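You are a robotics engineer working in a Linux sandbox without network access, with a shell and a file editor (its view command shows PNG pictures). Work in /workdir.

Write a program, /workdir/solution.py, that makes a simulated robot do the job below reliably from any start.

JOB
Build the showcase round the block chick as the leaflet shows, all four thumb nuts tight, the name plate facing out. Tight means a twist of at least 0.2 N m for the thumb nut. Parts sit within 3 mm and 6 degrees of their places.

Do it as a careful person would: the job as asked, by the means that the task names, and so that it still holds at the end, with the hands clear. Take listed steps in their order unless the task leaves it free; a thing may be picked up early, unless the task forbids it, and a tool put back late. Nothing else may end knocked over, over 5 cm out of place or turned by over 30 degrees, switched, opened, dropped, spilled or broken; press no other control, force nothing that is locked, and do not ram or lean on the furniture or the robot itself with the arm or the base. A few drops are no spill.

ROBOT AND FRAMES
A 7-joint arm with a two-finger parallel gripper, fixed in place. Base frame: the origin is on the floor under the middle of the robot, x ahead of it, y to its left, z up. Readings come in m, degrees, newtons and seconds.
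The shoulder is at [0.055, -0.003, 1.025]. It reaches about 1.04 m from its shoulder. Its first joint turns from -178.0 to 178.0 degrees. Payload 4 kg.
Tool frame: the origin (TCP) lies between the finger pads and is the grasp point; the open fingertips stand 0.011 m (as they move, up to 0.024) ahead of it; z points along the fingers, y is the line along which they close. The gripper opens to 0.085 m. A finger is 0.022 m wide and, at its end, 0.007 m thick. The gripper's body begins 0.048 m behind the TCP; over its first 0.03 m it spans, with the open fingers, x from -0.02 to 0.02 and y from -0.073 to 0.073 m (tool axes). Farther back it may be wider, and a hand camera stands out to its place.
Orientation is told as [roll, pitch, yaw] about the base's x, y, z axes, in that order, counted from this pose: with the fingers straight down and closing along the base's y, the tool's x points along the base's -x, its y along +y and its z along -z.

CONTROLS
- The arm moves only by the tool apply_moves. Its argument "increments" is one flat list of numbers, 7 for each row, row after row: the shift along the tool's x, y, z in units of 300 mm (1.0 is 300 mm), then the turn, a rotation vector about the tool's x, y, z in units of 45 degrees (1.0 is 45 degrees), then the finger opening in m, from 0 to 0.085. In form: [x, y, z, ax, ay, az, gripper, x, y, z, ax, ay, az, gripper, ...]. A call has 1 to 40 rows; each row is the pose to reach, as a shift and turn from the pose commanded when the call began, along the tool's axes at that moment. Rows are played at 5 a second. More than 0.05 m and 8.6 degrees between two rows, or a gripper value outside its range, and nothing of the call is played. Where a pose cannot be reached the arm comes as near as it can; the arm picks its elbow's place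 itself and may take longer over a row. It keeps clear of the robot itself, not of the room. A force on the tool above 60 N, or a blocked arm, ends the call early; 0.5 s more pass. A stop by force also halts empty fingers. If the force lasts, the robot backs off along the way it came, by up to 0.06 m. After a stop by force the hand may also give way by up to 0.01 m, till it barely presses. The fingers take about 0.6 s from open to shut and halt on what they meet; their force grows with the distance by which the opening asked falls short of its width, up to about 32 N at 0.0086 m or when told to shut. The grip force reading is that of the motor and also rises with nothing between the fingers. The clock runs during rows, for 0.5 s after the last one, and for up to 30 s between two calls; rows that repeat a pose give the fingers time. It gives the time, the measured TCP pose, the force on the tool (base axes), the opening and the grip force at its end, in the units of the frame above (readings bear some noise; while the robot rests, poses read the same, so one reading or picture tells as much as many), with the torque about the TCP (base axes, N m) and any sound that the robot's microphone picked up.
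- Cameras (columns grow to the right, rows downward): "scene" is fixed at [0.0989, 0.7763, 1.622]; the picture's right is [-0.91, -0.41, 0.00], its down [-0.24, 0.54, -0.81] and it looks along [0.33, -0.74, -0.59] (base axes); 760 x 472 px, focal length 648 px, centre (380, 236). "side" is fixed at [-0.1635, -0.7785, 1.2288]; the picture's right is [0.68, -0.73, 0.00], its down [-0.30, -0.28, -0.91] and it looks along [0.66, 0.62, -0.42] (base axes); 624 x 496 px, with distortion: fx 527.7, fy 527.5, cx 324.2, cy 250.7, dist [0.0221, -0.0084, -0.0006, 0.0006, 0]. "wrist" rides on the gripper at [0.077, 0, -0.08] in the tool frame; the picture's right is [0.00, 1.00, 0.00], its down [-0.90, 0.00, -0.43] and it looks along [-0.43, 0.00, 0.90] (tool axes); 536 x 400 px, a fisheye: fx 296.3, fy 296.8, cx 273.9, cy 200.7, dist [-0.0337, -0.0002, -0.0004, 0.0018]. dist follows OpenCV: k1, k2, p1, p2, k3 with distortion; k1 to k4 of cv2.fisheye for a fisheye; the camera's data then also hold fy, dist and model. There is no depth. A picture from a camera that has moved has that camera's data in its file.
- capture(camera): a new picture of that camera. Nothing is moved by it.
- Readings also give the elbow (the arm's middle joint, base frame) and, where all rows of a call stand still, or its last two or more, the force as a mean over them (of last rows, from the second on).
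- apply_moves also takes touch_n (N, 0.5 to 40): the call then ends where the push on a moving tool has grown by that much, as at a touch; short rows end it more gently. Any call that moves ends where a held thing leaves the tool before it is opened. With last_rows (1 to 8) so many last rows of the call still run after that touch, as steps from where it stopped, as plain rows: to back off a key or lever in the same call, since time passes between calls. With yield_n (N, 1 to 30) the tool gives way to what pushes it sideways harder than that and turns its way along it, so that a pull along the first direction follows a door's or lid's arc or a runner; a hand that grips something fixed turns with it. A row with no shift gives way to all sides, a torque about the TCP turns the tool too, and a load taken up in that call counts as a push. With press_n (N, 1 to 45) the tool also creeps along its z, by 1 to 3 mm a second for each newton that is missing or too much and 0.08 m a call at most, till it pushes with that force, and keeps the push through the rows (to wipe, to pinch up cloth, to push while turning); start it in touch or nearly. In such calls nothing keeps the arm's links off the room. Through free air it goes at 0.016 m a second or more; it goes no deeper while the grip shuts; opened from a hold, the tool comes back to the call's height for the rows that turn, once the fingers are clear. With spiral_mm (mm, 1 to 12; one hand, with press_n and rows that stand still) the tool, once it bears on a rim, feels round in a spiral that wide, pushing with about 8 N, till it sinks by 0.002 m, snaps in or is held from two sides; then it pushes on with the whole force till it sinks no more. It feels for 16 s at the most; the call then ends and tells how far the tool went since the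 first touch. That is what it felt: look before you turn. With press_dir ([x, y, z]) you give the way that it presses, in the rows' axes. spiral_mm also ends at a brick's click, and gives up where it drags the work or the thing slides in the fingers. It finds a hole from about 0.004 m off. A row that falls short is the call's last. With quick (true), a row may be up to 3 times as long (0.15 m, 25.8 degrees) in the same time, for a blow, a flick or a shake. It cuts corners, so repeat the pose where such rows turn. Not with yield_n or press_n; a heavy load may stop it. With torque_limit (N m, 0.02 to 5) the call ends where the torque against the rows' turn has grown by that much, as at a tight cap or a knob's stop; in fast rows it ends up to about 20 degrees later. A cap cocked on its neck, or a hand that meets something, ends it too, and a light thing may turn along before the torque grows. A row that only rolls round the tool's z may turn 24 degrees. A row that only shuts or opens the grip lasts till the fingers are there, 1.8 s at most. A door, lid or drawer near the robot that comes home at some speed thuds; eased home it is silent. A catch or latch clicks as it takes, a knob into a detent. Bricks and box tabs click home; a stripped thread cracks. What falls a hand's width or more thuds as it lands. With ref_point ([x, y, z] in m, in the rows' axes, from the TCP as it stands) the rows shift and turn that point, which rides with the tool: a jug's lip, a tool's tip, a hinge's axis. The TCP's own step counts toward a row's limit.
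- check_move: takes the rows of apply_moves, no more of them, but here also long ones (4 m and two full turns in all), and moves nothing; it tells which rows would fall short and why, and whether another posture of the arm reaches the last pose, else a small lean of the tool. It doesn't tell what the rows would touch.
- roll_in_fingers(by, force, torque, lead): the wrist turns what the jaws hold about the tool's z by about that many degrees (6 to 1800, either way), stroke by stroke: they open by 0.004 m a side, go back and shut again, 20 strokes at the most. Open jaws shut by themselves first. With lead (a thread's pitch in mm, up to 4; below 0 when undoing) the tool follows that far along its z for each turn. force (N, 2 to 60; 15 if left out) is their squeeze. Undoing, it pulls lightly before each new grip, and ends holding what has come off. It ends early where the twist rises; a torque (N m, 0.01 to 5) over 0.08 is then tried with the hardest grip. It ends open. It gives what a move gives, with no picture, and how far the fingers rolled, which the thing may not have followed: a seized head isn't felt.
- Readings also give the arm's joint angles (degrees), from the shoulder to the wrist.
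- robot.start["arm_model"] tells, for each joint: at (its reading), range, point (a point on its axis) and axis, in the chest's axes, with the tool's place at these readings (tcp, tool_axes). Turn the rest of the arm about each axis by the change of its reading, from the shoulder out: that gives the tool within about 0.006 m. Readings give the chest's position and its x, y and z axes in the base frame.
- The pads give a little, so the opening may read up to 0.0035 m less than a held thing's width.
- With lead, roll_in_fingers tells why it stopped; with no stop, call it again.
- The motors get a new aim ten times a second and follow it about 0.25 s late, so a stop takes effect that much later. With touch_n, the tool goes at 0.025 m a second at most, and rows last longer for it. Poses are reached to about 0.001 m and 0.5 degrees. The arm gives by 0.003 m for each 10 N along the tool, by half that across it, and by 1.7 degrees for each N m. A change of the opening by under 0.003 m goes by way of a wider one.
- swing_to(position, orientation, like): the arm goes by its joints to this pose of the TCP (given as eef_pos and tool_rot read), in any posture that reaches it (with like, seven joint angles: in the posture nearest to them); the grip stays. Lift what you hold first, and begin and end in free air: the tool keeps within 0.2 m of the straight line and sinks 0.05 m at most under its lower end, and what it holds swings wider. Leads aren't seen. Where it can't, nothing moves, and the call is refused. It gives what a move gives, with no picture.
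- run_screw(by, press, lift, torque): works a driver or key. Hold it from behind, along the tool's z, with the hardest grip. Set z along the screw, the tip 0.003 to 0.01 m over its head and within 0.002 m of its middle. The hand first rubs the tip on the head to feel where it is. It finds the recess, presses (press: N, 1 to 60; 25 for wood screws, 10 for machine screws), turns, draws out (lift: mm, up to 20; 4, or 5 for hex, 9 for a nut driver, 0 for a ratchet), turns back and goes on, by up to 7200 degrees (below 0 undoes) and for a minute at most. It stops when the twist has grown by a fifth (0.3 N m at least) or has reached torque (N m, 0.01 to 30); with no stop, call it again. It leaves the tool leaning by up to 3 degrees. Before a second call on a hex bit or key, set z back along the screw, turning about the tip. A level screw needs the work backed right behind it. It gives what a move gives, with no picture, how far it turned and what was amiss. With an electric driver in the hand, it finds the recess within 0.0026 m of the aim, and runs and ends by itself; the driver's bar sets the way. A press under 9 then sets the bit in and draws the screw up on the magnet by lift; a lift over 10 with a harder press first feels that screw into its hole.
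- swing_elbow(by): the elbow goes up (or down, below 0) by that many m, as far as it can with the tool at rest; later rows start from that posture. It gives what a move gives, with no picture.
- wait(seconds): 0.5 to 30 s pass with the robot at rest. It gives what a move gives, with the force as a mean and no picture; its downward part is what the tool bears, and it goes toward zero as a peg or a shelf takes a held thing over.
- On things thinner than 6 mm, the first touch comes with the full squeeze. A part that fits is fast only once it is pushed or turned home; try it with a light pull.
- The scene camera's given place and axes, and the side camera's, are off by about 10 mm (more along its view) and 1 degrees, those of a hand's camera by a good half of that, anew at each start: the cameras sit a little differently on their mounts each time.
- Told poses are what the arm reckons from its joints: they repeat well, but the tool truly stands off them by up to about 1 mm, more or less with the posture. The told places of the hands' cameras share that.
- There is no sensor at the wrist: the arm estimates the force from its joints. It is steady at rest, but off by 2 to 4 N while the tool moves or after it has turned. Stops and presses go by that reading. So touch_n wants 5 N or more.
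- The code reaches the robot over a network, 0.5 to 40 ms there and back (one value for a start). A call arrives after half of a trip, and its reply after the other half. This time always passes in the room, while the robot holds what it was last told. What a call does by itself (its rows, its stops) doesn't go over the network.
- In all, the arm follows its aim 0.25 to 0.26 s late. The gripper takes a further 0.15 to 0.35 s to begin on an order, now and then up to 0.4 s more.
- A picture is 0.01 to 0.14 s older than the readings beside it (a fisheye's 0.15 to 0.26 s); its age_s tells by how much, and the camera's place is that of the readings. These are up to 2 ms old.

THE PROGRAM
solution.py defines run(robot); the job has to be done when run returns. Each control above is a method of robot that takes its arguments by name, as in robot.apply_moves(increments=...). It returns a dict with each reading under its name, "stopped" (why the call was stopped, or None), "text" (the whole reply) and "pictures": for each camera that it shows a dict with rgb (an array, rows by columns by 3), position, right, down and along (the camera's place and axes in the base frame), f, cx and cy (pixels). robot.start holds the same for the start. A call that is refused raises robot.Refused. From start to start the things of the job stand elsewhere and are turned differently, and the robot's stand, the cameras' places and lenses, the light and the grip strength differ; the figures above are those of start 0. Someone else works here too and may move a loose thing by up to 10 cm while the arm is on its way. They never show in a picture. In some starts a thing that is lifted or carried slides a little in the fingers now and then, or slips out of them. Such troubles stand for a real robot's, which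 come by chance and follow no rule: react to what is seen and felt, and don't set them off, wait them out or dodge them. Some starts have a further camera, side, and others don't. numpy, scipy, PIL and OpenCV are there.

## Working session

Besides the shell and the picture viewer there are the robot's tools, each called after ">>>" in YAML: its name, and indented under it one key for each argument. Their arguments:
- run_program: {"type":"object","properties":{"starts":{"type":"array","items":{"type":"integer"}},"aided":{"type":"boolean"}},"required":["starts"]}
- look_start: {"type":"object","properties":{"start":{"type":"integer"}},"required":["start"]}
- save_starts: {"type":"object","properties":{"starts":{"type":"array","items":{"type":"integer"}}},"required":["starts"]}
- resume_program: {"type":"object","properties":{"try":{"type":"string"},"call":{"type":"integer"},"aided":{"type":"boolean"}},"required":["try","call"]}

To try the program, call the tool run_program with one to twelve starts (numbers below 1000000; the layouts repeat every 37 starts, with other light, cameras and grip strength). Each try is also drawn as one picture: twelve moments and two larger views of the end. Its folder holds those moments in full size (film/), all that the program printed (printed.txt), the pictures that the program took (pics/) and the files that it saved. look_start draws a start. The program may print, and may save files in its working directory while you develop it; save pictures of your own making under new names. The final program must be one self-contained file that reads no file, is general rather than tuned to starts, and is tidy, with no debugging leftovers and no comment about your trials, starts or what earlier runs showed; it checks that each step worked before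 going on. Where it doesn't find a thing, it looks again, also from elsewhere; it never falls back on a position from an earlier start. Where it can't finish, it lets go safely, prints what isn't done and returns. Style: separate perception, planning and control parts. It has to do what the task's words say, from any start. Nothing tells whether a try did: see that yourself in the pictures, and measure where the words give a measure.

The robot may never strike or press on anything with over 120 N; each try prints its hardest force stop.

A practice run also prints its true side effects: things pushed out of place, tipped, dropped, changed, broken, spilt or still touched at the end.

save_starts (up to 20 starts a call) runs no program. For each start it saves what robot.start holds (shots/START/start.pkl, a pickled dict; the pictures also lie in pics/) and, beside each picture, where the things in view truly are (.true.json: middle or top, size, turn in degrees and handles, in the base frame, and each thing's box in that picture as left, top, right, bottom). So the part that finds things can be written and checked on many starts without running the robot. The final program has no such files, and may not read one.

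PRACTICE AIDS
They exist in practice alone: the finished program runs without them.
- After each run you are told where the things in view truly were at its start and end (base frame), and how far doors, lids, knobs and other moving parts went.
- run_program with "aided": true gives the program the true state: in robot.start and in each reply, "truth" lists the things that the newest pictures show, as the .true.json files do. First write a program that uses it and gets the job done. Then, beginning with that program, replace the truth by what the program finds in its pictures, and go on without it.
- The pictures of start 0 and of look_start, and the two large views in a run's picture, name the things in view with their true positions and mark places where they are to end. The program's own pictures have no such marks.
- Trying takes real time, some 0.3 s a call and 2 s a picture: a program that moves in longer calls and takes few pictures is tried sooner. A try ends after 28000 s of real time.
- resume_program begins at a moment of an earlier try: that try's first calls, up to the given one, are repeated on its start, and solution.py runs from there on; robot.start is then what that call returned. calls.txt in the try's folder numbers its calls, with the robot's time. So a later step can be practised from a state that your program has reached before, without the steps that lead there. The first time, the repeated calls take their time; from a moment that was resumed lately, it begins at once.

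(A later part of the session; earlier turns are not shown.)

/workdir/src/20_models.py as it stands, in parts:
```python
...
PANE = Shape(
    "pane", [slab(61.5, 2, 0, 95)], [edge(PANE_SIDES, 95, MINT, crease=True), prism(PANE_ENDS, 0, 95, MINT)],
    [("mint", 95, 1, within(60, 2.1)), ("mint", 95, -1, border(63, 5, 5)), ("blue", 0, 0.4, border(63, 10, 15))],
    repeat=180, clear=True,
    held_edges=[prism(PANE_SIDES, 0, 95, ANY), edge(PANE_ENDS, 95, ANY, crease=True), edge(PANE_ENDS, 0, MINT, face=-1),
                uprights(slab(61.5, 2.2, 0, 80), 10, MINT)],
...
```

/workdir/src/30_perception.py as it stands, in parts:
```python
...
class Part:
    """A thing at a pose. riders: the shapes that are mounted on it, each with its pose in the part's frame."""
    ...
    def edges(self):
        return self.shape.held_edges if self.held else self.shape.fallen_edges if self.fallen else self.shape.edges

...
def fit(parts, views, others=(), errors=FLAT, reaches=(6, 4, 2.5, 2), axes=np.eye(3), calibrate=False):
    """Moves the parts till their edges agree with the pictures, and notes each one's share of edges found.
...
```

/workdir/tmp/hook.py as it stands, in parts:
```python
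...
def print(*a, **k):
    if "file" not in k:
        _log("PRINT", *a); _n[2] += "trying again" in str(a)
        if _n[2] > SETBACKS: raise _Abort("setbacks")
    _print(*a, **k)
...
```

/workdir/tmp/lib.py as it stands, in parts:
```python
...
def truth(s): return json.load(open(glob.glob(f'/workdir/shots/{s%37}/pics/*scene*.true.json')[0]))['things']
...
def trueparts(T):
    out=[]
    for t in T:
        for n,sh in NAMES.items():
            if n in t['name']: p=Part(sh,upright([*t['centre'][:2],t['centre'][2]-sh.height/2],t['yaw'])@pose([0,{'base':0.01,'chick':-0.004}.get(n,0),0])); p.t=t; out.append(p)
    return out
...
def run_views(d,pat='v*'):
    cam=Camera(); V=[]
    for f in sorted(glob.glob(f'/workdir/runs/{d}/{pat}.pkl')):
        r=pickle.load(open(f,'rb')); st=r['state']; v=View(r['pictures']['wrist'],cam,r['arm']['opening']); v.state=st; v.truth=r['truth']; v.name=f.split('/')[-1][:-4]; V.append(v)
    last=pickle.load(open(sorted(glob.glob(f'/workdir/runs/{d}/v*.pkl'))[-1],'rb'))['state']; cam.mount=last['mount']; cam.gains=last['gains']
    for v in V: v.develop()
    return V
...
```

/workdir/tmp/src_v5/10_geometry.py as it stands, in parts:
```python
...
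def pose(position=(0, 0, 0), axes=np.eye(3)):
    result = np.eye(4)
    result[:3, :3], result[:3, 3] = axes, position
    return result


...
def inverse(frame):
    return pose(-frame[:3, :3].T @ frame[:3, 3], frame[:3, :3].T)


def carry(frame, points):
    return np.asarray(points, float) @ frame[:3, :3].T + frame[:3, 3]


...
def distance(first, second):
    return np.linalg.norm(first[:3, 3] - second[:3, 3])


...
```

```bash
cd /workdir; export OMP_NUM_THREADS=1; cat > tmp/c4.py <<'E'
exec(open('tmp/lib.py').read())
S=[66,148,108,120,154,126,133,121,135]
D={s:(run_views(f'028_start{s}','v0[01]*')[:10],truth(s)) for s in S}
base=PANE.edges.copy()
for mix in [(-.2,.8,-.2),(-.3,.8,0),(-.4,.7,.1),(-.5,.6,.3),(-.3,.5,.3),(-.6,.8,.2),(0,0,0)]:
    PANE.edges[:,9:12]=mix; Q=[];E=[];F=[]
    for s in S:
        V,T=D[s]; P=[p for p in trueparts(T) if p.shape is PANE]; O=[p for p in trueparts(T) if p.shape is not PANE]; q=[]
        for p in P:
            t=p.pose.copy(); fit([p],V,O); q.append(p.quality); E.append(carry(inverse(t),p.position)[:2]*1000)
            r=Part(PANE,t@pose((0.02,0,0))); fit([r],V,O); F.append(r.quality-p.quality if distance(r.pose,t)>0.008 else -1)
        Q.append(min(q))
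    print(mix,np.array(Q),'err',np.abs(E).mean(0),np.abs(E).max(0),'slid',round(max(F),2),sum(f==-1 for f in F))
E
python3 tmp/c4.py; for s in 149 120 135 154 126 158 121 123 133; do echo "== $s"; grep -E "LANDED|RESULT|NO DROP|FOUND|PRINT" runs/028_start$s/log.txt | cut -c1-150; done
```

```text
(-0.2, 0.8, -0.2) [0.74 0.53 0.59 0.79 0.75 0.77 0.83 0.83 0.81] err [0.86 0.6 ] [3.98 1.93] slid -0.18 31
(-0.3, 0.8, 0) [0.81 0.67 0.66 0.84 0.79 0.82 0.83 0.84 0.87] err [0.79 0.61] [2.33 1.94] slid -0.21 31
(-0.4, 0.7, 0.1) [0.81 0.61 0.66 0.87 0.76 0.79 0.8  0.83 0.85] err [0.75 0.6 ] [1.87 1.9 ] slid -0.19 30
(-0.5, 0.6, 0.3) [0.82 0.64 0.72 0.87 0.79 0.78 0.83 0.84 0.84] err [0.66 0.62] [1.81 1.9 ] slid -0.16 29
(-0.3, 0.5, 0.3) [0.81 0.7  0.76 0.87 0.81 0.8  0.82 0.79 0.84] err [0.78 0.62] [1.84 1.91] slid -0.17 30
(-0.6, 0.8, 0.2) [0.83 0.61 0.62 0.87 0.74 0.77 0.83 0.84 0.8 ] err [0.71 0.61] [1.84 1.91] slid -0.15 27
(0, 0, 0) [0.93 0.82 0.88 0.93 0.93 0.87 0.95 0.91 0.91] err [0.69 0.62] [1.8  1.75] slid -0.24 6
== 149
  87.3 c58 LANDED chick [0.64, 0.099, 0.776] 114.0 tilt 0 z 26
 113.8 c78 LANDED name plate [0.743, 0.296, 0.763] -45.0 tilt 0 z 13
 122.5 c86 NO DROP it isn't where it was
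 143.2 c100 LANDED turntable [0.661, 0.166, 0.767] 78.0 tilt 6 z 17
 174.2 c121 FOUND False nut [332.4 345.7 755.8] y-57.2 t37.0 
 179.7 c127 FOUND False nut [331.4 350.3 750. ] y-45.0 t0.0 
 179.7 c127 RESULT upright 
 199.5 c141 FOUND False nut [659.2  53.6 750. ] y-45.0 t0.0 
 253.6 c187 RESULT failed the nut can't be found
 320.1 c241 RESULT failed the nut can't be found
 339.7 c255 FOUND False nut [264.1 449.6 750. ] y-45.0 t0.0 ERR[ 1.1 -0.4  1. ]
 345.1 c261 FOUND False nut [263.3 449.8 750. ] y-45.0 t0.0 ERR[ 0.3 -0.2  1. ]
 345.1 c261 RESULT upright ERR[ 0.3 -0.2  1. ]
 363.9 c275 FOUND False nut [638.2  49.1 750. ] y-45.0 t0.0 
 370.7 c281 FOUND False nut [527.3 432.1 750. ] y-45.0 t0.0 
 370.7 c281 RESULT upright 
 372.1 c282 PRINT Not in place or not tight: bearing, turntable, chick, post, post, post, post, pane, pane, pane, pane, lid, nut, nut, nut, nut, name 
== 120
  78.6 c55 LANDED chick [0.571, 0.372, 0.798] 3.0 tilt 0 z 48
 106.7 c76 LANDED name plate [0.707, 0.332, 0.763] -45.0 tilt 0 z 13
 119.3 c84 NO DROP it isn't where it was
 140.7 c98 LANDED turntable [0.674, 0.076, 0.762] -45.0 tilt 0 z 12
 207.8 c158 RESULT failed the nut can't be found
 228.4 c172 FOUND False nut [517.2 168.9 753.3] y-52.3 t28.4 ERR[-0.5  0.1  3.5]
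 233.9 c178 FOUND False nut [518.3 169.  755. ] y-48.9 t27.4 ERR[0.3 0.5 5.2]
 233.9 c178 RESULT upright ERR[0.3 0.5 5.2]
 294.3 c232 RESULT failed the nut can't be found
 318.4 c247 FOUND False nut [167.3 461.5 740.8] y-45.1 t0.0 ERR[0.3 0.5 0.8]
 324.6 c253 FOUND False nut [167.7 462.2 740.8] y-45.1 t0.0 ERR[0.7 1.2 0.8]
 324.6 c253 RESULT upright ERR[0.7 1.2 0.8]
 386.5 c307 RESULT failed the nut can't be found
 388.1 c308 PRINT Not in place or not tight: bearing, turntable, chick, post, post, post, post, pane, pane, pane, pane, lid, nut, nut, nut, nut, name 
== 135
  52.1 c34 LANDED chick [0.458, 0.325, 0.798] -169.0 tilt 0 z 48
  81.5 c55 LANDED name plate [0.602, 0.296, 0.763] -44.0 tilt 0 z 13
 105.4 c75 LANDED bearing [0.463, 0.104, 0.754] -135.0 tilt 0 z 4
 130.1 c95 LANDED turntable [0.532, 0.28, 0.775] -95.0 tilt 16 z 25
 175.7 c135 FOUND False nut [708.3 385.1 762. ] y-69.1 t61.5 
 228.4 c181 RESULT failed the nut can't be found
 294.6 c235 RESULT failed the nut can't be found
 360.8 c289 RESULT failed the nut can't be found
 423.6 c343 RESULT failed the nut can't be found
 425.4 c344 PRINT Not in place or not tight: bearing, turntable, chick, post, post, post, post, pane, pane, pane, pane, lid, nut, nut, nut, nut, name 
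== 154
  76.2 c54 LANDED chick [0.621, 0.328, 0.798] -32.0 tilt 0 z 50
 104.3 c75 LANDED name plate [0.623, 0.371, 0.773] -77.0 tilt 90 z 25
 118.3 c87 NO DROP something is in the fingers' way
 137.4 c101 LANDED turntable [0.711, 0.038, 0.762] -45.0 tilt 0 z 14
 160.2 c121 FOUND False nut [614.5 168.7 747.5] y-45.0 t0.0 ERR[-0.5 -0.3 -1.5]
 165.8 c127 FOUND False nut [614.3 168.7 747.5] y-45.0 t0.0 ERR[-0.7 -0.3 -1.5]
 165.8 c127 RESULT upright ERR[-0.7 -0.3 -1.5]
 188.8 c147 FOUND True nut [544.1 179.4 761.5] y135.0 t180.0 
 265.6 c160 PRINT nut: row 1 steps farther than a row can; nothing moved; trying again
 272.2 c166 FOUND False nut [539.2 176.8 749.5] y-31.5 t56.7 
 301.1 c192 FOUND False nut [557.1 173.2 759.7] y-46.4 t39.1 
 301.1 c192 RESULT upright 
 320.7 c206 FOUND False nut [494.6 119.6 738.5] y-45.0 t0.0 
 326.3 c212 FOUND False nut [223.3 410.9 738.5] y-45.0 t0.0 ERR[17.3 -9.1 -1.5]
 326.3 c212 RESULT upright ERR[17.3 -9.1 -1.5]
 350.5 c226 FOUND False nut [382.3 380.  750. ] y-28.5 t43.3 ERR[ 1.1 -2.1 -3.9] TILT38
 356.2 c232 FOUND False nut [496.7 117.4 738.5] y-45.0 t0.0 
 356.2 c232 RESULT upright 
 381.4 c252 FOUND True nut [608.8 196.1 761.5] y135.0 t180.0 ERR[-0.2 -0.9 -1.5] TILT180
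 421.4 c258 PRINT nut: it slipped out of the fingers; trying again
 434.6 c270 FOUND True nut [606.3 196.3 761.5] y135.0 t180.0 ERR[-0.7 -0.7 -1.5] TILT180
 517.7 c283 PRINT nut: it isn't where it was; trying again
 529.8 c295 FOUND True nut [639.7 192.  761.5] y135.0 t180.0 ERR[-0.3 -1.  -1.5] TILT180
 575.3 c304 PRINT nut: it slipped out of the fingers; trying again
 588.1 c316 FOUND True nut [643.1 200.5 761.5] y135.0 t180.0 ERR[-0.9 -0.5 -1.5] TILT180
== 126
  51.4 c34 LANDED chick [0.472, 0.186, 0.776] -82.0 tilt 0 z 28
  78.0 c54 LANDED name plate [0.627, 0.259, 0.785] -41.0 tilt 0 z 37
 100.5 c74 LANDED bearing [0.554, 0.087, 0.754] -11.0 tilt 0 z 6
 123.2 c94 LANDED turntable [0.725, -0.055, 0.762] 138.0 tilt 0 z 14
 133.7 c102 RESULT failed it isn't where it was
 154.1 c116 FOUND False nut [544.  422.1 747.8] y-45.1 t0.0 ERR[-1.   0.1 -1.2]
 160.5 c122 FOUND False nut [543.3 421.1 747.8] y-45.1 t0.0 ERR[-1.7 -0.9 -1.2]
 160.5 c122 RESULT upright ERR[-1.7 -0.9 -1.2]
 180.1 c136 FOUND False nut [417.9 188.6 749.1] y-39.7 t22.7 ERR[-3.3 -0.9 -0.4]
 186.2 c142 FOUND False nut [419.9 189.5 751.9] y-45.1 t28.5 ERR[-1.3 -1.   2.1]
 186.2 c142 RESULT upright ERR[-1.3 -1.   2.1]
 249.0 c196 RESULT failed the nut can't be found
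 270.1 c210 FOUND False nut [445.6 151.8 761.2] y-43.6 t41.5 
 320.3 c256 RESULT failed the nut can't be found
 333.6 c262 RESULT failed it slipped out of the fingers
 334.9 c263 PRINT Not in place or not tight: bearing, turntable, chick, post, post, post, post, pane, pane, pane, pane, lid, nut, nut, nut, nut, name 
== 158
  77.7 c54 LANDED chick [0.512, -0.044, 0.798] 10.0 tilt 0 z 48
 103.0 c74 LANDED name plate [0.553, -0.043, 0.773] -113.0 tilt 90 z 23
 111.7 c82 NO DROP it isn't where it was
 131.0 c96 LANDED turntable [0.381, -0.324, 0.762] -92.0 tilt 0 z 12
 161.4 c122 FOUND True nut [489.3 109.3 764.3] y90.0 t180.0 
 327.2 c162 FOUND False nut [ 514.8 -161.8  750.3] y-90.0 t0.0 
 327.2 c162 RESULT upright 
 387.2 c216 RESULT failed the nut can't be found
 455.0 c271 RESULT failed the nut can't be found
 481.1 c291 FOUND True nut [441.9 104.8 764.3] y90.0 t180.0 
 576.4 c310 PRINT nut: row 1 steps farther than a row can; nothing moved; trying again
 579.3 c313 PRINT nut: the arm doesn't get there; trying again
 582.5 c316 PRINT nut: the arm doesn't get there; trying again
 586.2 c319 PRINT nut: the arm doesn't get there; trying again
 590.4 c322 PRINT nut: the arm doesn't get there; trying again
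 594.4 c325 PRINT nut: the arm doesn't get there; trying again
 597.8 c328 PRINT nut: the arm doesn't get there; trying again
 606.1 c331 PRINT nut: the arm doesn't get there; trying again
 606.1 c331 RESULT failed the nut went wrong 8 times
 646.4 c351 FOUND False nut [ 514.3 -161.   750.3] y-90.0 t0.0 
 651.8 c357 FOUND False nut [ 514.  -161.4  750.3] y-90.0 t0.0 
 651.8 c357 RESULT upright 
 653.5 c358 PRINT Not in place or not tight: bearing, turntable, chick, post, post, post, post, pane, pane, pane, pane, lid, nut, nut, nut, nut, name 
== 121
  52.9 c34 LANDED chick [0.513, -0.149, 0.773] 22.0 tilt 90 z 22
  77.0 c54 LANDED name plate [0.585, -0.165, 0.763] -90.0 tilt 0 z 12
 101.7 c74 LANDED bearing [0.472, -0.05, 0.776] -50.0 tilt 0 z 25
 127.0 c94 LANDED turntable [0.496, -0.09, 0.787] -110.0 tilt 24 z 36
 150.7 c114 FOUND False nut [484.2 103.6 750.6] y-90.0 t0.0 
 156.0 c120 FOUND False nut [484.8 102.1 750.6] y-90.0 t0.0 
 156.0 c120 RESULT upright 
 175.3 c134 FOUND False nut [ 530.7 -199.1  772.4] y-87.3 t70.9 
 181.2 c140 FOUND False nut [ 529.4 -194.3  780.3] y-78.3 t67.1 
 181.2 c140 RESULT upright 
 197.9 c147 RESULT failed it slipped out of the fingers
 222.0 c167 FOUND True nut [326.8 254.6 760.4] y81.5 t171.1 
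 222.0 c167 PRINT nut: it lies where the fingers can't get at it; trying again
 257.5 c179 FOUND True nut [327.3 254.9 759.2] y86.8 t157.3 
 257.5 c179 PRINT nut: it lies where the fingers can't get at it; trying again
 298.6 c191 FOUND True nut [327.5 254.8 760.7] y97.0 t157.5 
 298.6 c191 PRINT nut: it lies where the fingers can't get at it; trying again
 339.8 c203 FOUND True nut [327.4 255.1 758.9] y85.5 t155.9 
 339.8 c203 PRINT nut: it lies where the fingers can't get at it; trying again
 381.0 c215 FOUND True nut [327.2 254.8 759.4] y97.8 t158.0 
 474.5 c230 PRINT nut: it isn't where it was; trying again
 481.3 c236 FOUND False nut [398.6  21.7 752.3] y-97.8 t36.6 ERR[-0.5  3.3 -1.1] TILT36
 494.5 c248 FOUND True nut [ 395.6 -180.7  764.6] y90.0 t180.0 
 494.5 c248 RESULT fallen 
 513.2 c262 FOUND False nut [484.5 104.3 750.6] y-90.0 t0.0 
 518.6 c268 FOUND False nut [484.6 102.3 750.6] y-90.0 t0.0 
 518.6 c268 RESULT upright 
 537.8 c282 FOUND False nut [397.8  19.6 750.1] y-87.8 t29.5 ERR[-0.6  1.1 -2.8] TILT36
 543.7 c288 FOUND False nut [396.7  18.9 750.6] y-90.0 t0.0 ERR[ 1.7 -0.1 -1.4] TILT36
 543.7 c288 RESULT upright ERR[ 1.7 -0.1 -1.4] TILT36
 545.2 c289 PRINT Not in place or not tight: bearing, turntable, chick, post, post, post, post, pane, pane, pane, pane, lid, nut, nut, nut, nut, name 
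== 123
  79.2 c54 LANDED chick [0.697, 0.216, 0.776] 133.0 tilt 0 z 28
 108.1 c75 LANDED name plate [0.616, 0.343, 0.785] -45.0 tilt 0 z 37
 133.8 c95 LANDED bearing [0.593, 0.298, 0.776] -82.0 tilt 0 z 28
 156.9 c115 LANDED turntable [0.71, 0.039, 0.762] -45.0 tilt 0 z 14
 228.3 c175 RESULT failed the nut can't be found
 247.1 c189 FOUND False nut [552.3 148.  748.5] y-45.0 t0.0 
 252.5 c195 FOUND False nut [552.1 147.8 748.5] y-45.0 t0.0 
 252.5 c195 RESULT upright 
 314.8 c249 RESULT failed the nut can't be found
 333.8 c263 FOUND False nut [322.  294.7 739.5] y-45.0 t0.0 ERR[-0.   0.7 -0.5]
 339.3 c269 FOUND False nut [321.4 294.8 739.5] y-45.0 t0.0 ERR[-0.6  0.8 -0.5]
 339.3 c269 RESULT upright ERR[-0.6  0.8 -0.5]
 358.2 c283 FOUND False nut [560.  188.3 748.5] y-45.0 t0.0 
 363.6 c289 FOUND False nut [559.5 188.8 748.5] y-45.0 t0.0 
 363.6 c289 RESULT upright 
 365.3 c290 PRINT Not in place or not tight: bearing, turntable, chick, post, post, post, post, pane, pane, pane, pane, lid, nut, nut, nut, nut, name 
== 133
  51.7 c34 LANDED chick [0.446, -0.31, 0.776] 147.0 tilt 0 z 26
  76.3 c54 LANDED name plate [0.566, -0.291, 0.772] -91.0 tilt 15 z 22
  99.2 c74 LANDED bearing [0.524, -0.227, 0.776] 112.0 tilt 0 z 26
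 122.9 c94 LANDED turntable [0.373, -0.461, 0.762] -154.0 tilt 0 z 12
 148.2 c114 FOUND False nut [453.7 -41.4 750.1] y-90.1 t0.0 
 153.6 c120 FOUND False nut [453.1 -39.8 750.1] y-90.1 t0.0 
 153.6 c120 RESULT upright 
 178.6 c140 FOUND True nut [ 579.4 -313.8  764.1] y89.9 t180.0 
 218.3 c147 PRINT nut: the fingers didn't shut on it; trying again
 224.6 c153 FOUND False nut [ 419.2 -301.8  753. ] y-91.2 t33.0 
 230.7 c159 FOUND False nut [ 568.4 -260.   756.8] y-71.9 t66.1 
 230.7 c159 RESULT upright 
 251.0 c173 FOUND False nut [ 578.3 -298.4  750.1] y-90.1 t0.0 
 303.0 c219 RESULT failed the nut can't be found
 322.9 c233 FOUND False nut [357.3 105.9 750.1] y-90.1 t0.0 ERR[ 1.3 -2.1  1.1]
 328.5 c239 FOUND False nut [355.9 106.6 750.1] y-90.1 t0.0 ERR[-0.1 -1.4  1.1]
 328.5 c239 RESULT upright ERR[-0.1 -1.4  1.1]
 381.6 c279 FOUND True nut [ 587.7 -303.6  758.8] y72.6 t127.6 
 381.6 c279 PRINT nut: it lies where the fingers can't get at it; trying again
 417.3 c285 FOUND False nut [ 413.4 -306.4  751.3] y-109.9 t65.3 
 423.5 c291 FOUND False nut [ 579.  -310.3  759.9] y-86.8 t58.6 
 423.5 c291 RESULT upright 
 429.9 c293 RESULT failed it isn't where it was
 432.3 c294 PRINT Not in place or not tight: bearing, turntable, chick, post, post, post, post, pane, pane, pane, pane, lid, nut, nut, nut, nut, name 
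```

```bash
cd /workdir; ls runs/019_start39 | grep -v pkl; grep -il "dropped" runs/*/*.txt | head; for d in runs/01[3-9]_start*; do grep -H -E "slipped|FOUND" $d/log.txt | cut -c6-170; done
```

```text
calls.txt
film
film.png
log.txt
pics
printed.txt
solution.py
013_start13/log.txt:  62.6 c34 FOUND base [509.8 366.9 750. ] y137.0 t0.0 ERR[-0.3 -0.7  1. ] dy-0.0
013_start13/log.txt: 194.2 c113 FOUND name plate [708.4 330.8 750. ] y-44.2 t0.0 ERR[ 0.4 -0.2  1. ] dy-0.2
013_start2/log.txt: 172.7 c100 FOUND name plate [ 584.5 -263.3  749.8] y-89.1 t0.0 ERR[-0.5  0.7  0.8] dy0.9
013_start36/log.txt: 110.6 c55 FOUND base [523.2   6.4 750.4] y-89.4 t0.0 ERR[0.2 0.3 1.4] dy-0.4
013_start8/log.txt:  85.7 c44 FOUND base [472.5 397.6 749.3] y-44.2 t0.0 ERR[-0.5  0.4  0.3] dy-0.2
013_start8/log.txt: 205.0 c122 FOUND name plate [638.  331.2 749.3] y-45.8 t0.0 ERR[-0.   0.2  0.3] dy0.2
013_start8/log.txt: 217.3 c128 PRINT name plate: it slipped out of the fingers; trying again
014_start0/log.txt: 199.0 c91 FOUND nut [ 379.2 -359.9  749.9] y-89.9 t0.0 
014_start0/log.txt: 276.3 c132 FOUND nut [ 379.4 -344.9  749.9] y-89.9 t0.0 
014_start0/log.txt: 336.5 c165 FOUND nut [ 381.  -348.9  749.9] y-89.9 t0.0 
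014_start13/log.txt:  61.5 c34 FOUND base [511.2 366.4 749.3] y138.0 t0.0 ERR[-0.2 -1.1  0.3] dy0.0
014_start13/log.txt: 199.8 c105 FOUND base [499.5 366.9 749.3] y137.3 t0.0 ERR[ 0.2 -0.8  0.3] dy0.3
014_start13/log.txt: 209.6 c111 FOUND nut [579.5 166.7 749.3] y-45.0 t0.0 ERR[-0.5 -1.3  0.3]
014_start13/log.txt: 225.4 c124 FOUND nut [644.3 239.9 749.3] y-45.0 t0.0 ERR[ 0.3 -1.1  0.3]
014_start13/log.txt: 272.1 c153 FOUND base [485.6 367.7 749.3] y137.0 t0.0 ERR[-0.5 -1.   0.3] dy0.0
014_start13/log.txt: 281.6 c159 FOUND nut [612.6 281.6 749.3] y-45.0 t0.0 ERR[-0.4 -1.4  0.3]
014_start2/log.txt: 181.1 c87 FOUND nut [ 360.  -128.2  749.3] y-90.0 t0.0 ERR[-1.   0.8  0.3]
014_start2/log.txt: 208.4 c105 FOUND base [480.8 -89.5 749.3] y99.4 t0.0 ERR[-0.3  1.1  0.3] dy0.4
014_start2/log.txt: 218.3 c111 FOUND nut [ 360.3 -127.7  749.3] y-90.0 t0.0 ERR[-1.7  1.3  0.3]
014_start36/log.txt: 110.7 c55 FOUND base [523.5   7.8 749.9] y-88.9 t0.0 ERR[-0.5  0.6  0.9] dy0.1
014_start36/log.txt: 253.6 c125 FOUND nut [ 376.4 -132.1  749.9] y-89.9 t0.0 
014_start36/log.txt: 280.4 c143 FOUND base [520.9  -3.4 749.9] y-94.0 t0.0 ERR[-0.1  0.3  0.9] dy-0.0
014_start36/log.txt: 290.3 c149 FOUND nut [ 379.1 -134.4  749.9] y-89.9 t0.0 
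014_start36/log.txt: 355.6 c185 FOUND nut [ 392.9 -132.5  749.9] y-89.9 t0.0 
015_start0/log.txt: 303.8 c192 FOUND pane [385.5  90.4 749.3] y90.2 t0.0 ERR[ 0.5  0.4 -0.2] dy0.2
015_start0/log.txt: 370.5 c232 PRINT pane: it slipped out of the fingers; trying again
015_start13/log.txt:  62.2 c34 FOUND base [510.1 366.8 749.2] y137.4 t0.0 ERR[-0.1 -0.8  0.2] dy0.4
015_start20/log.txt:  61.8 c34 FOUND base [469.8 325.9 749.1] y-44.4 t0.0 ERR[-0.2 -1.3  0.1] dy-0.4
015_start20/log.txt:  75.6 c40 PRINT bearing: it slipped out of the fingers; trying again
015_start20/log.txt:  81.3 c46 FOUND bearing [512.   60.1 749.1] y-45.0 t0.0 ERR[-0.  -0.9  0.1]
015_start20/log.txt: 131.8 c76 PRINT chick: it slipped out of the fingers; trying again
015_start20/log.txt: 137.5 c82 FOUND chick [561.2 187.8 749.1] y-45.9 t0.0 ERR[-0.9 -0.5  0.1] dy-0.9
015_start20/log.txt: 208.8 c128 FOUND post [500.1 126.  749.1] y-0.4 t0.0 ERR[-0.9 -1.   0.1] dy-0.4
015_start20/log.txt: 218.6 c134 PRINT post: it slipped out of the fingers; trying again
015_start8/log.txt:  85.3 c44 FOUND base [470.9 399.  749.4] y-44.3 t0.0 ERR[-1.  -0.1  0.4] dy-0.3
016_start0/log.txt: 148.9 c87 setback it slipped out of the fingers
016_start0/log.txt: 167.1 c100 setback it slipped out of the fingers
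016_start0/log.txt: 184.6 c113 setback it slipped out of the fingers
016_start0/log.txt: 202.6 c126 setback it slipped out of the fingers
016_start1/log.txt:  51.9 c27 setback it slipped out of the fingers
016_start1/log.txt:  69.4 c40 setback it slipped out of the fingers
016_start1/log.txt: 147.4 c98 setback it slipped out of the fingers
016_start1/log.txt: 167.9 c111 setback it slipped out of the fingers
016_start1/log.txt: 185.5 c124 setback it slipped out of the fingers
016_start1/log.txt: 204.3 c137 setback it slipped out of the fingers
016_start2/log.txt: 153.3 c93 setback it slipped out of the fingers
016_start2/log.txt: 170.9 c106 setback it slipped out of the fingers
016_start2/log.txt: 187.9 c119 setback it slipped out of the fingers
016_start2/log.txt: 205.8 c132 setback it slipped out of the fingers
016_start3/log.txt:  49.0 c27 setback it slipped out of the fingers
016_start3/log.txt:  66.2 c40 setback it slipped out of the fingers
016_start3/log.txt: 108.9 c75 setback it slipped out of the fingers
016_start3/log.txt: 132.5 c89 setback it slipped out of the fingers
016_start3/log.txt: 152.3 c102 setback it slipped out of the fingers
016_start3/log.txt: 170.9 c115 setback it slipped out of the fingers
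016_start4/log.txt:  49.6 c27 setback it slipped out of the fingers
016_start4/log.txt:  66.3 c40 setback it slipped out of the fingers
016_start4/log.txt:  84.1 c53 setback it slipped out of the fingers
016_start4/log.txt: 134.9 c89 setback it slipped out of the fingers
016_start4/log.txt: 154.5 c102 setback it slipped out of the fingers
016_start4/log.txt: 177.4 c116 setback it slipped out of the fingers
016_start4/log.txt: 196.1 c129 setback it slipped out of the fingers
016_start5/log.txt: 194.0 c129 setback it slipped out of the fingers
016_start5/log.txt: 213.0 c142 setback it slipped out of the fingers
016_start5/log.txt: 231.3 c155 setback it slipped out of the fingers
016_start5/log.txt: 248.4 c168 setback it slipped out of the fingers
016_start7/log.txt:  87.6 c48 setback it slipped out of the fingers
016_start7/log.txt: 162.8 c106 setback it slipped out of the fingers
016_start7/log.txt: 181.6 c119 setback it slipped out of the fingers
016_start7/log.txt: 200.2 c132 setback it slipped out of the fingers
017_start37/log.txt:  61.2 c38 FOUND False post [ 602.5 -136.4  750. ] y-14.2 t0.0 ERR[ 22.5 -91.4   1. ] dy-14.2
017_start37/log.txt: 118.1 c77 FOUND True post [329.1 -50.8 761.5] y-28.4 t90.2 ERR[0.9 0.4 1.3] dy-40.4 TILT90
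017_start7/log.txt: 101.5 c61 FOUND True post [271.8 332.6 761.9] y-140.7 t89.0 ERR[ 0.5 -0.7  2.7] dy-9.7 TILT90
017_start7/log.txt: 305.0 c184 FOUND True post [405.1 456.7 762. ] y59.4 t79.7 ERR[-0.  -0.4  1. ] dy0.4 TILT100
017_start7/log.txt: 427.4 c234 FOUND False pane [209.3 476.3 751.3] y134.8 t0.0 ERR[ 0.3 -0.7  1.8] dy-0.2
017_start7/log.txt: 594.6 c306 FOUND True pane [270.1 537.1 770.6] y38.4 t90.0 ERR[-0.1  0.2  3.6] dy84.4 TILT90
017_start7/log.txt: 875.4 c477 FOUND False pane [210.8 475.3 751.3] y135.0 t0.0 ERR[ 0.8 -0.7  1.8] dy0.0
017_start7/log.txt: 934.6 c505 FOUND False pane [292.5 562.6 751.3] y135.0 t0.0 ERR[-0.5  0.6  1.8] dy-0.0
017_start7/log.txt:1074.8 c562 FOUND True pane [264.4 532.7 770. ] y71.0 t90.1 ERR[-0.1 -0.5  3. ] dy-64.0 TILT90
017_start7/log.txt:1231.9 c614 FOUND False pane [340.4 609.4 751.3] y135.1 t0.0 ERR[3.4 2.4 1.8] dy0.1 TILT4
017_start7/log.txt:1252.1 c629 FOUND False pane [330.4 600.6 751.3] y135.1 t0.0 ERR[-3.6 -1.4  1.8] dy0.1 TILT4
017_start7/log.txt:1283.4 c649 FOUND False pane [338.6 601.8 751.3] y135.0 t0.0 ERR[-0.4  0.8  1.8] dy-0.0
018_start1/log.txt:  54.9 c34 FOUND False base [552.6 353.3 748.6] y-40.4 t0.0 ERR[ 0.1 -0.3 -0.4] dy-0.4
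018_start1/log.txt: 141.5 c90 FOUND True post [415.8 411.8 759.7] y102.2 t90.1 ERR[ 0.5  0.6 -0.4] dy28.2 TILT90
018_start1/log.txt: 244.7 c131 FOUND True post [415.7 412.2 759.7] y-117.7 t90.4 ERR[ 0.5  0.9 -0.6] dy-11.7 TILT90
018_start1/log.txt: 352.4 c172 FOUND True post [415.5 411.8 759.5] y62.3 t90.2 ERR[ 0.2  0.5 -0.7] dy-11.7 TILT90
018_start1/log.txt: 452.9 c213 FOUND True post [415.4 412.2 760.5] y58.9 t90.1 ERR[0.1 0.9 0.4] dy-15.1 TILT90
018_start1/log.txt: 550.8 c250 FOUND True post [415.6 411.9 759.7] y62.4 t90.3 ERR[ 0.4  0.6 -0.6] dy-11.6 TILT90
018_start1/log.txt: 646.1 c291 FOUND True post [415.4 412.  759.7] y-117.7 t90.3 ERR[ 0.2  0.7 -0.5] dy-11.7 TILT90
018_start1/log.txt: 749.5 c332 FOUND True post [415.7 411.7 759.2] y-93.8 t90.2 ERR[ 0.5  0.4 -0.9] dy12.2 TILT90
018_start1/log.txt: 843.1 c369 FOUND True post [415.6 411.8 760.1] y62.4 t90.3 ERR[ 0.4  0.5 -0.1] dy-11.6 TILT90
018_start10/log.txt:  85.0 c45 FOUND False base [522.    6.3 748.8] y-88.9 t0.0 ERR[ 0.   1.1 -0.2] dy0.1
018_start10/log.txt: 233.2 c143 FOUND True post [608.2 154.3 771.5] y44.0 t101.6 ERR[-0.9  1.6 -0.6] dy-0.0 TILT101
018_start10/log.txt: 338.2 c190 FOUND False pane [384.6 291.  748.8] y90.3 t0.0 ERR[-0.4  1.  -0.7] dy0.3
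018_start10/log.txt: 430.8 c246 FOUND True pane [444.1 291.5 768.4] y-87.1 t90.4 ERR[-0.4  1.   1.1] dy2.9 TILT90
018_start12/log.txt:  78.7 c44 FOUND False base [554.7 346.1 749.8] y-43.2 t0.0 ERR[-0.2  0.8  0.8] dy-0.2
018_start12/log.txt: 161.8 c100 FOUND True post [390.2 422.7 760.1] y106.9 t90.2 ERR[-1.4  0.6 -0.1] dy-30.1 TILT90
018_start12/log.txt: 341.2 c197 FOUND False pane [278.  478.2 749.8] y135.0 t0.0 ERR[-0.   0.2  0.3] dy0.0
018_start12/log.txt: 379.2 c220 FOUND False pane [308.3 524.  749.8] y134.9 t0.0 ERR[-2.7 -2.   0.3] dy-0.1 TILT4
018_start12/log.txt: 425.4 c250 FOUND False pane [367.5 566.8 749.8] y134.9 t0.0 ERR[1.5 2.8 0.3] dy-0.1 TILT3
018_start16/log.txt:  58.4 c34 FOUND False base [540.5 254.1 749.6] y-44.2 t0.0 ERR[-0.5 -1.1  0.6] dy-0.2
018_start16/log.txt: 170.0 c106 FOUND True post [402.4 364.1 759.8] y-56.4 t76.8 ERR[ 0.  -0.6  0.2] dy-7.4 TILT77
018_start16/log.txt: 293.2 c162 FOUND False pane [240.1 365.5 749.6] y134.8 t0.0 ERR[-1.9 -3.5  0.1] dy-0.2 TILT4
018_start16/log.txt: 404.5 c233 FOUND True pane [327.7 454.5 762.9] y-44.8 t41.4 ERR[-0.9 -0.4  0.5] dy0.2 TILT42
018_start17/log.txt:  82.1 c44 FOUND False base [467.1 -39.4 749.5] y166.0 t0.0 ERR[0.5 0.3 0.5] dy0.0
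018_start17/log.txt: 251.6 c155 FOUND True post [578.2 103.6 762.1] y101.0 t72.0 ERR[ 0.2 -0.8  0.6] dy-37.0 TILT72
018_start17/log.txt: 444.5 c240 FOUND True pane [384.3 241.  762.9] y90.1 t41.3 ERR[ 0.6 -0.1  0.6] dy0.1 TILT42
018_start17/log.txt: 538.7 c279 FOUND False pane [449.8 238.6 749.5] y89.9 t0.0 ERR[ 2.8 -0.4  0. ] dy-0.1 TILT3
018_start18/log.txt:  78.5 c44 FOUND False base [512.  -98.6 749.1] y-89.2 t0.0 ERR[-1.   0.2  0.1] dy-0.2
018_start18/log.txt: 197.8 c121 FOUND True post [490.7  62.8 758.5] y174.1 t74.5 ERR[-1.2  0.1 -1.1] dy2.1 TILT75
018_start18/log.txt: 369.8 c204 FOUND True pane [379.3 191.1 768.6] y-90.4 t100.8 ERR[-1.3  0.9  0.7] dy-0.4 TILT101
018_start18/log.txt: 464.8 c253 FOUND False pane [438.  191.3 749.1] y90.0 t0.0 ERR[-4.   0.3 -0.4] dy-0.0 TILT4
018_start18/log.txt: 501.9 c276 FOUND False pane [504.3 191.3 749.1] y-89.9 t0.0 ERR[-0.7  1.3 -0.4] dy0.1
018_start19/log.txt:  81.9 c44 FOUND False base [500.5 354.7 750.9] y-44.3 t0.0 ERR[-0.4  0.6  1.9] dy-0.3
018_start19/log.txt: 202.1 c121 FOUND True post [429.1 469.3 761.4] y148.5 t89.9 ERR[-0.6  0.6  1.5] dy-5.5 TILT90
018_start19/log.txt: 385.0 c196 FOUND False pane [209.7 477.2 750.9] y134.7 t0.0 ERR[-0.3  1.2  1.4] dy-0.3
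018_start19/log.txt: 485.1 c256 FOUND False pane [338.  609.2 750.9] y134.9 t0.0 ERR[2.  2.2 1.4] dy-0.1 TILT3
018_start21/log.txt:  61.9 c34 FOUND False base [455.3 309.6 749.9] y-43.7 t0.0 ERR[-0.6 -0.6  0.9] dy0.3
018_start21/log.txt: 122.3 c75 FOUND True post [271.7 358.3 778. ] y-46.7 t99.6 ERR[-0.8 -1.2 -0.4] dy-13.7 TILT100
018_start21/log.txt: 367.7 c202 FOUND False pane [254.8 520.2 749.9] y134.9 t0.0 ERR[-2.2 -3.8  0.4] dy-0.1 TILT4
018_start21/log.txt: 459.3 c258 FOUND True pane [306.  573.9 769.1] y-45.4 t101.6 ERR[ 0.1 -0.4  1.6] dy0.6 TILT101
018_start6/log.txt:  76.9 c44 FOUND False base [551.5 343.1 748.6] y-43.6 t0.0 ERR[-0.4  0.8 -0.4] dy0.4
018_start6/log.txt: 152.4 c92 FOUND False post [415.6 480.7 748.6] y45.0 t0.0 ERR[-1.4  0.7 -0.4] dy-0.0
018_start6/log.txt: 238.2 c148 FOUND True post [523.1 520.7 759.1] y-64.1 t89.7 ERR[-0.8  1.1 -0.6] dy42.9 TILT90
018_start6/log.txt: 387.3 c222 FOUND True pane [276.5 475.8 768.3] y-45.2 t97.1 ERR[-2.  -0.3  0.5] dy-0.2 TILT97
018_start6/log.txt: 497.5 c277 FOUND True pane [276.8 475.9 768.7] y-47.8 t97.1 ERR[-1.7 -0.2  0.8] dy-2.8 TILT97
018_start6/log.txt: 632.2 c348 FOUND True pane [319.8 520.4 767.8] y-45.8 t90.3 ERR[-1.7  0.7  0.5] dy-0.8 TILT90
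018_start9/log.txt:  78.0 c44 FOUND False base [520.6 377.3 748.5] y-44.3 t0.0 ERR[ 0.6  0.1 -0.5] dy-0.3
018_start9/log.txt: 142.5 c85 FOUND True post [309.  368.7 761.4] y130.1 t90.2 ERR[ 0.6 -0.3 -1.7] dy-0.9 TILT90
018_start9/log.txt: 240.9 c118 FOUND False post [593.7 260.7 748.5] y134.9 t0.0 ERR[ 0.7 -0.3 -0.5] dy-1.1
018_start9/log.txt: 314.4 c171 FOUND True post [702.9 309.5 759.4] y-47.2 t90.0 ERR[ 1.   0.2 -0.7] dy-0.2 TILT90
018_start9/log.txt: 377.5 c203 FOUND True post [703.2 309.2 759.7] y-47.4 t90.1 ERR[ 1.4 -0.  -0.4] dy-0.4 TILT90
018_start9/log.txt: 438.2 c235 FOUND True post [702.9 309.5 758.9] y132.5 t90.0 ERR[ 1.   0.3 -1.1] dy-0.5 TILT90
018_start9/log.txt: 508.2 c267 FOUND True post [703.2 309.3 759.5] y125.0 t90.4 ERR[ 1.3  0.1 -0.9] dy-8.0 TILT90
018_start9/log.txt: 577.9 c299 FOUND True post [703.1 309.5 759.5] y-47.4 t90.2 ERR[ 1.3  0.3 -0.6] dy-0.4 TILT90
018_start9/log.txt: 643.9 c331 FOUND True post [702.9 309.5 759.1] y132.8 t89.8 ERR[ 0.9  0.2 -0.7] dy-0.2 TILT90
019_start38/log.txt:  57.5 c34 FOUND False base [554.2 355.2 750.5] y-41.3 t0.0 ERR[ 0.6 -0.3  1.5] dy-0.3
019_start39/log.txt: 706.7 c282 PRINT nut: it slipped out of the fingers; trying again
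019_start39/log.txt: 712.8 c288 FOUND False nut [ 361.6 -329.6  749.3] y-90.0 t0.0 
019_start39/log.txt: 744.6 c307 FOUND False nut [ 469.  -263.1  749.3] y-90.0 t0.0 
019_start39/log.txt: 785.4 c333 FOUND False nut [ 468.  -263.3  749.3] y-90.0 t0.0 
019_start39/log.txt: 818.1 c352 FOUND False nut [ 467.4 -263.5  749.3] y-90.0 t0.0 
019_start39/log.txt: 850.5 c371 FOUND False nut [ 469.5 -263.1  749.3] y-90.0 t0.0 
019_start39/log.txt: 882.1 c390 FOUND False nut [ 466.3 -258.   749.3] y-90.0 t0.0 
019_start41/log.txt:  60.9 c34 FOUND False base [483.5 273.9 749.9] y139.0 t0.0 ERR[0.1 0.4 0.9] dy-0.0
019_start41/log.txt: 806.3 c280 PRINT nut: it slipped out of the fingers; trying again
019_start41/log.txt: 811.8 c286 FOUND False nut [162.3 321.1 740.9] y-45.0 t0.0 ERR[-0.7  1.1  0.9] TILT180
019_start48/log.txt:  57.5 c29 FOUND False nut [280.3 422.6 749. ] y-45.1 t0.0 
019_start48/log.txt:  96.3 c53 FOUND False base [400.9 408.4 749. ] y-43.8 t0.0 ERR[-0.  -0.8  0. ] dy0.2
019_start48/log.txt: 802.6 c307 PRINT nut: it slipped out of the fingers; trying again
019_start48/log.txt: 829.9 c333 FOUND False nut [525.4 534.8 762.8] y-42.1 t24.2 
019_start48/log.txt: 873.8 c366 FOUND False nut [651.7 464.1 755.4] y-39.9 t30.0 
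019_start48/log.txt: 916.2 c399 FOUND False nut [115.3 510.1 759.5] y-49.9 t66.3 
019_start48/log.txt: 933.0 c412 FOUND False nut [116.1 483.6 745.9] y30.6 t89.6 
019_start48/log.txt: 974.6 c445 FOUND False nut [540.4 554.  743.3] y-49.8 t50.1 
019_start48/log.txt:1016.6 c478 FOUND False nut [107.2 517.7 758.5] y-49.9 t66.1 
019_start48/log.txt:1058.2 c511 FOUND False nut [540.3 542.7 751.3] y-45.1 t49.2 
019_start51/log.txt:  58.2 c34 FOUND False base [504.5 384.9 748.9] y-135.1 t0.0 ERR[ 1.4  0.9 -0.1] dy-0.1
019_start52/log.txt:  80.6 c44 FOUND False base [562.1 285.1 749.4] y-42.5 t0.0 ERR[-0.6  1.7  0.4] dy0.5
019_start57/log.txt:  64.3 c34 FOUND False base [476.6 333.5 749.5] y-44.5 t0.0 ERR[0.6 1.4 0.5] dy0.5
019_start61/log.txt:  86.0 c45 FOUND False base [433.8 362.8 749.4] y-44.1 t0.0 ERR[-1.2  0.7  0.4] dy-0.1
019_start61/log.txt: 262.9 c156 PRINT post: it slipped out of the fingers; trying again
019_start61/log.txt: 308.4 c188 FOUND True post [391.  545.4 768.3] y141.7 t100.0 ERR[-1.  -0.  -0.3] dy6.7 TILT100
019_start61/log.txt: 544.8 c303 PRINT nut: it slipped out of the fingers; trying again
019_start61/log.txt: 550.2 c309 FOUND False nut [562.  231.5 749.4] y-45.0 t0.0 ERR[-2.   0.5  0.4] TILT180
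019_start62/log.txt:  78.6 c44 FOUND False base [552.7 342.4 747.7] y-43.5 t0.0 ERR[-0.2  0.1 -1.3] dy-0.5
019_start70/log.txt:  75.5 c44 FOUND False base [450.7 473.2 749.9] y45.6 t0.0 ERR[-1.1  0.2  0.9] dy-0.4
019_start70/log.txt: 272.8 c160 PRINT pane: it slipped out of the fingers; trying again
019_start70/log.txt: 278.3 c166 FOUND False pane [172.9 582.9 749.9] y-44.7 t0.0 ERR[-0.1 -1.1  0.4] dy0.3
019_start70/log.txt: 290.9 c172 PRINT pane: it slipped out of the fingers; trying again
019_start70/log.txt: 303.5 c182 FOUND False pane [171.4 590.4 749.9] y134.7 t0.0 ERR[0.4 1.4 0.4] dy-0.3 TILT3
019_start70/log.txt: 340.6 c205 FOUND False pane [214.4 625.9 749.9] y134.9 t0.0 ERR[-1.6 -0.1  0.4] dy-0.1
019_start70/log.txt: 785.2 c336 PRINT nut: it slipped out of the fingers; trying again
019_start70/log.txt: 790.6 c342 FOUND False nut [151.7 536.8 749.9] y-45.0 t0.0 ERR[-1.3 -0.2  0.9]
```

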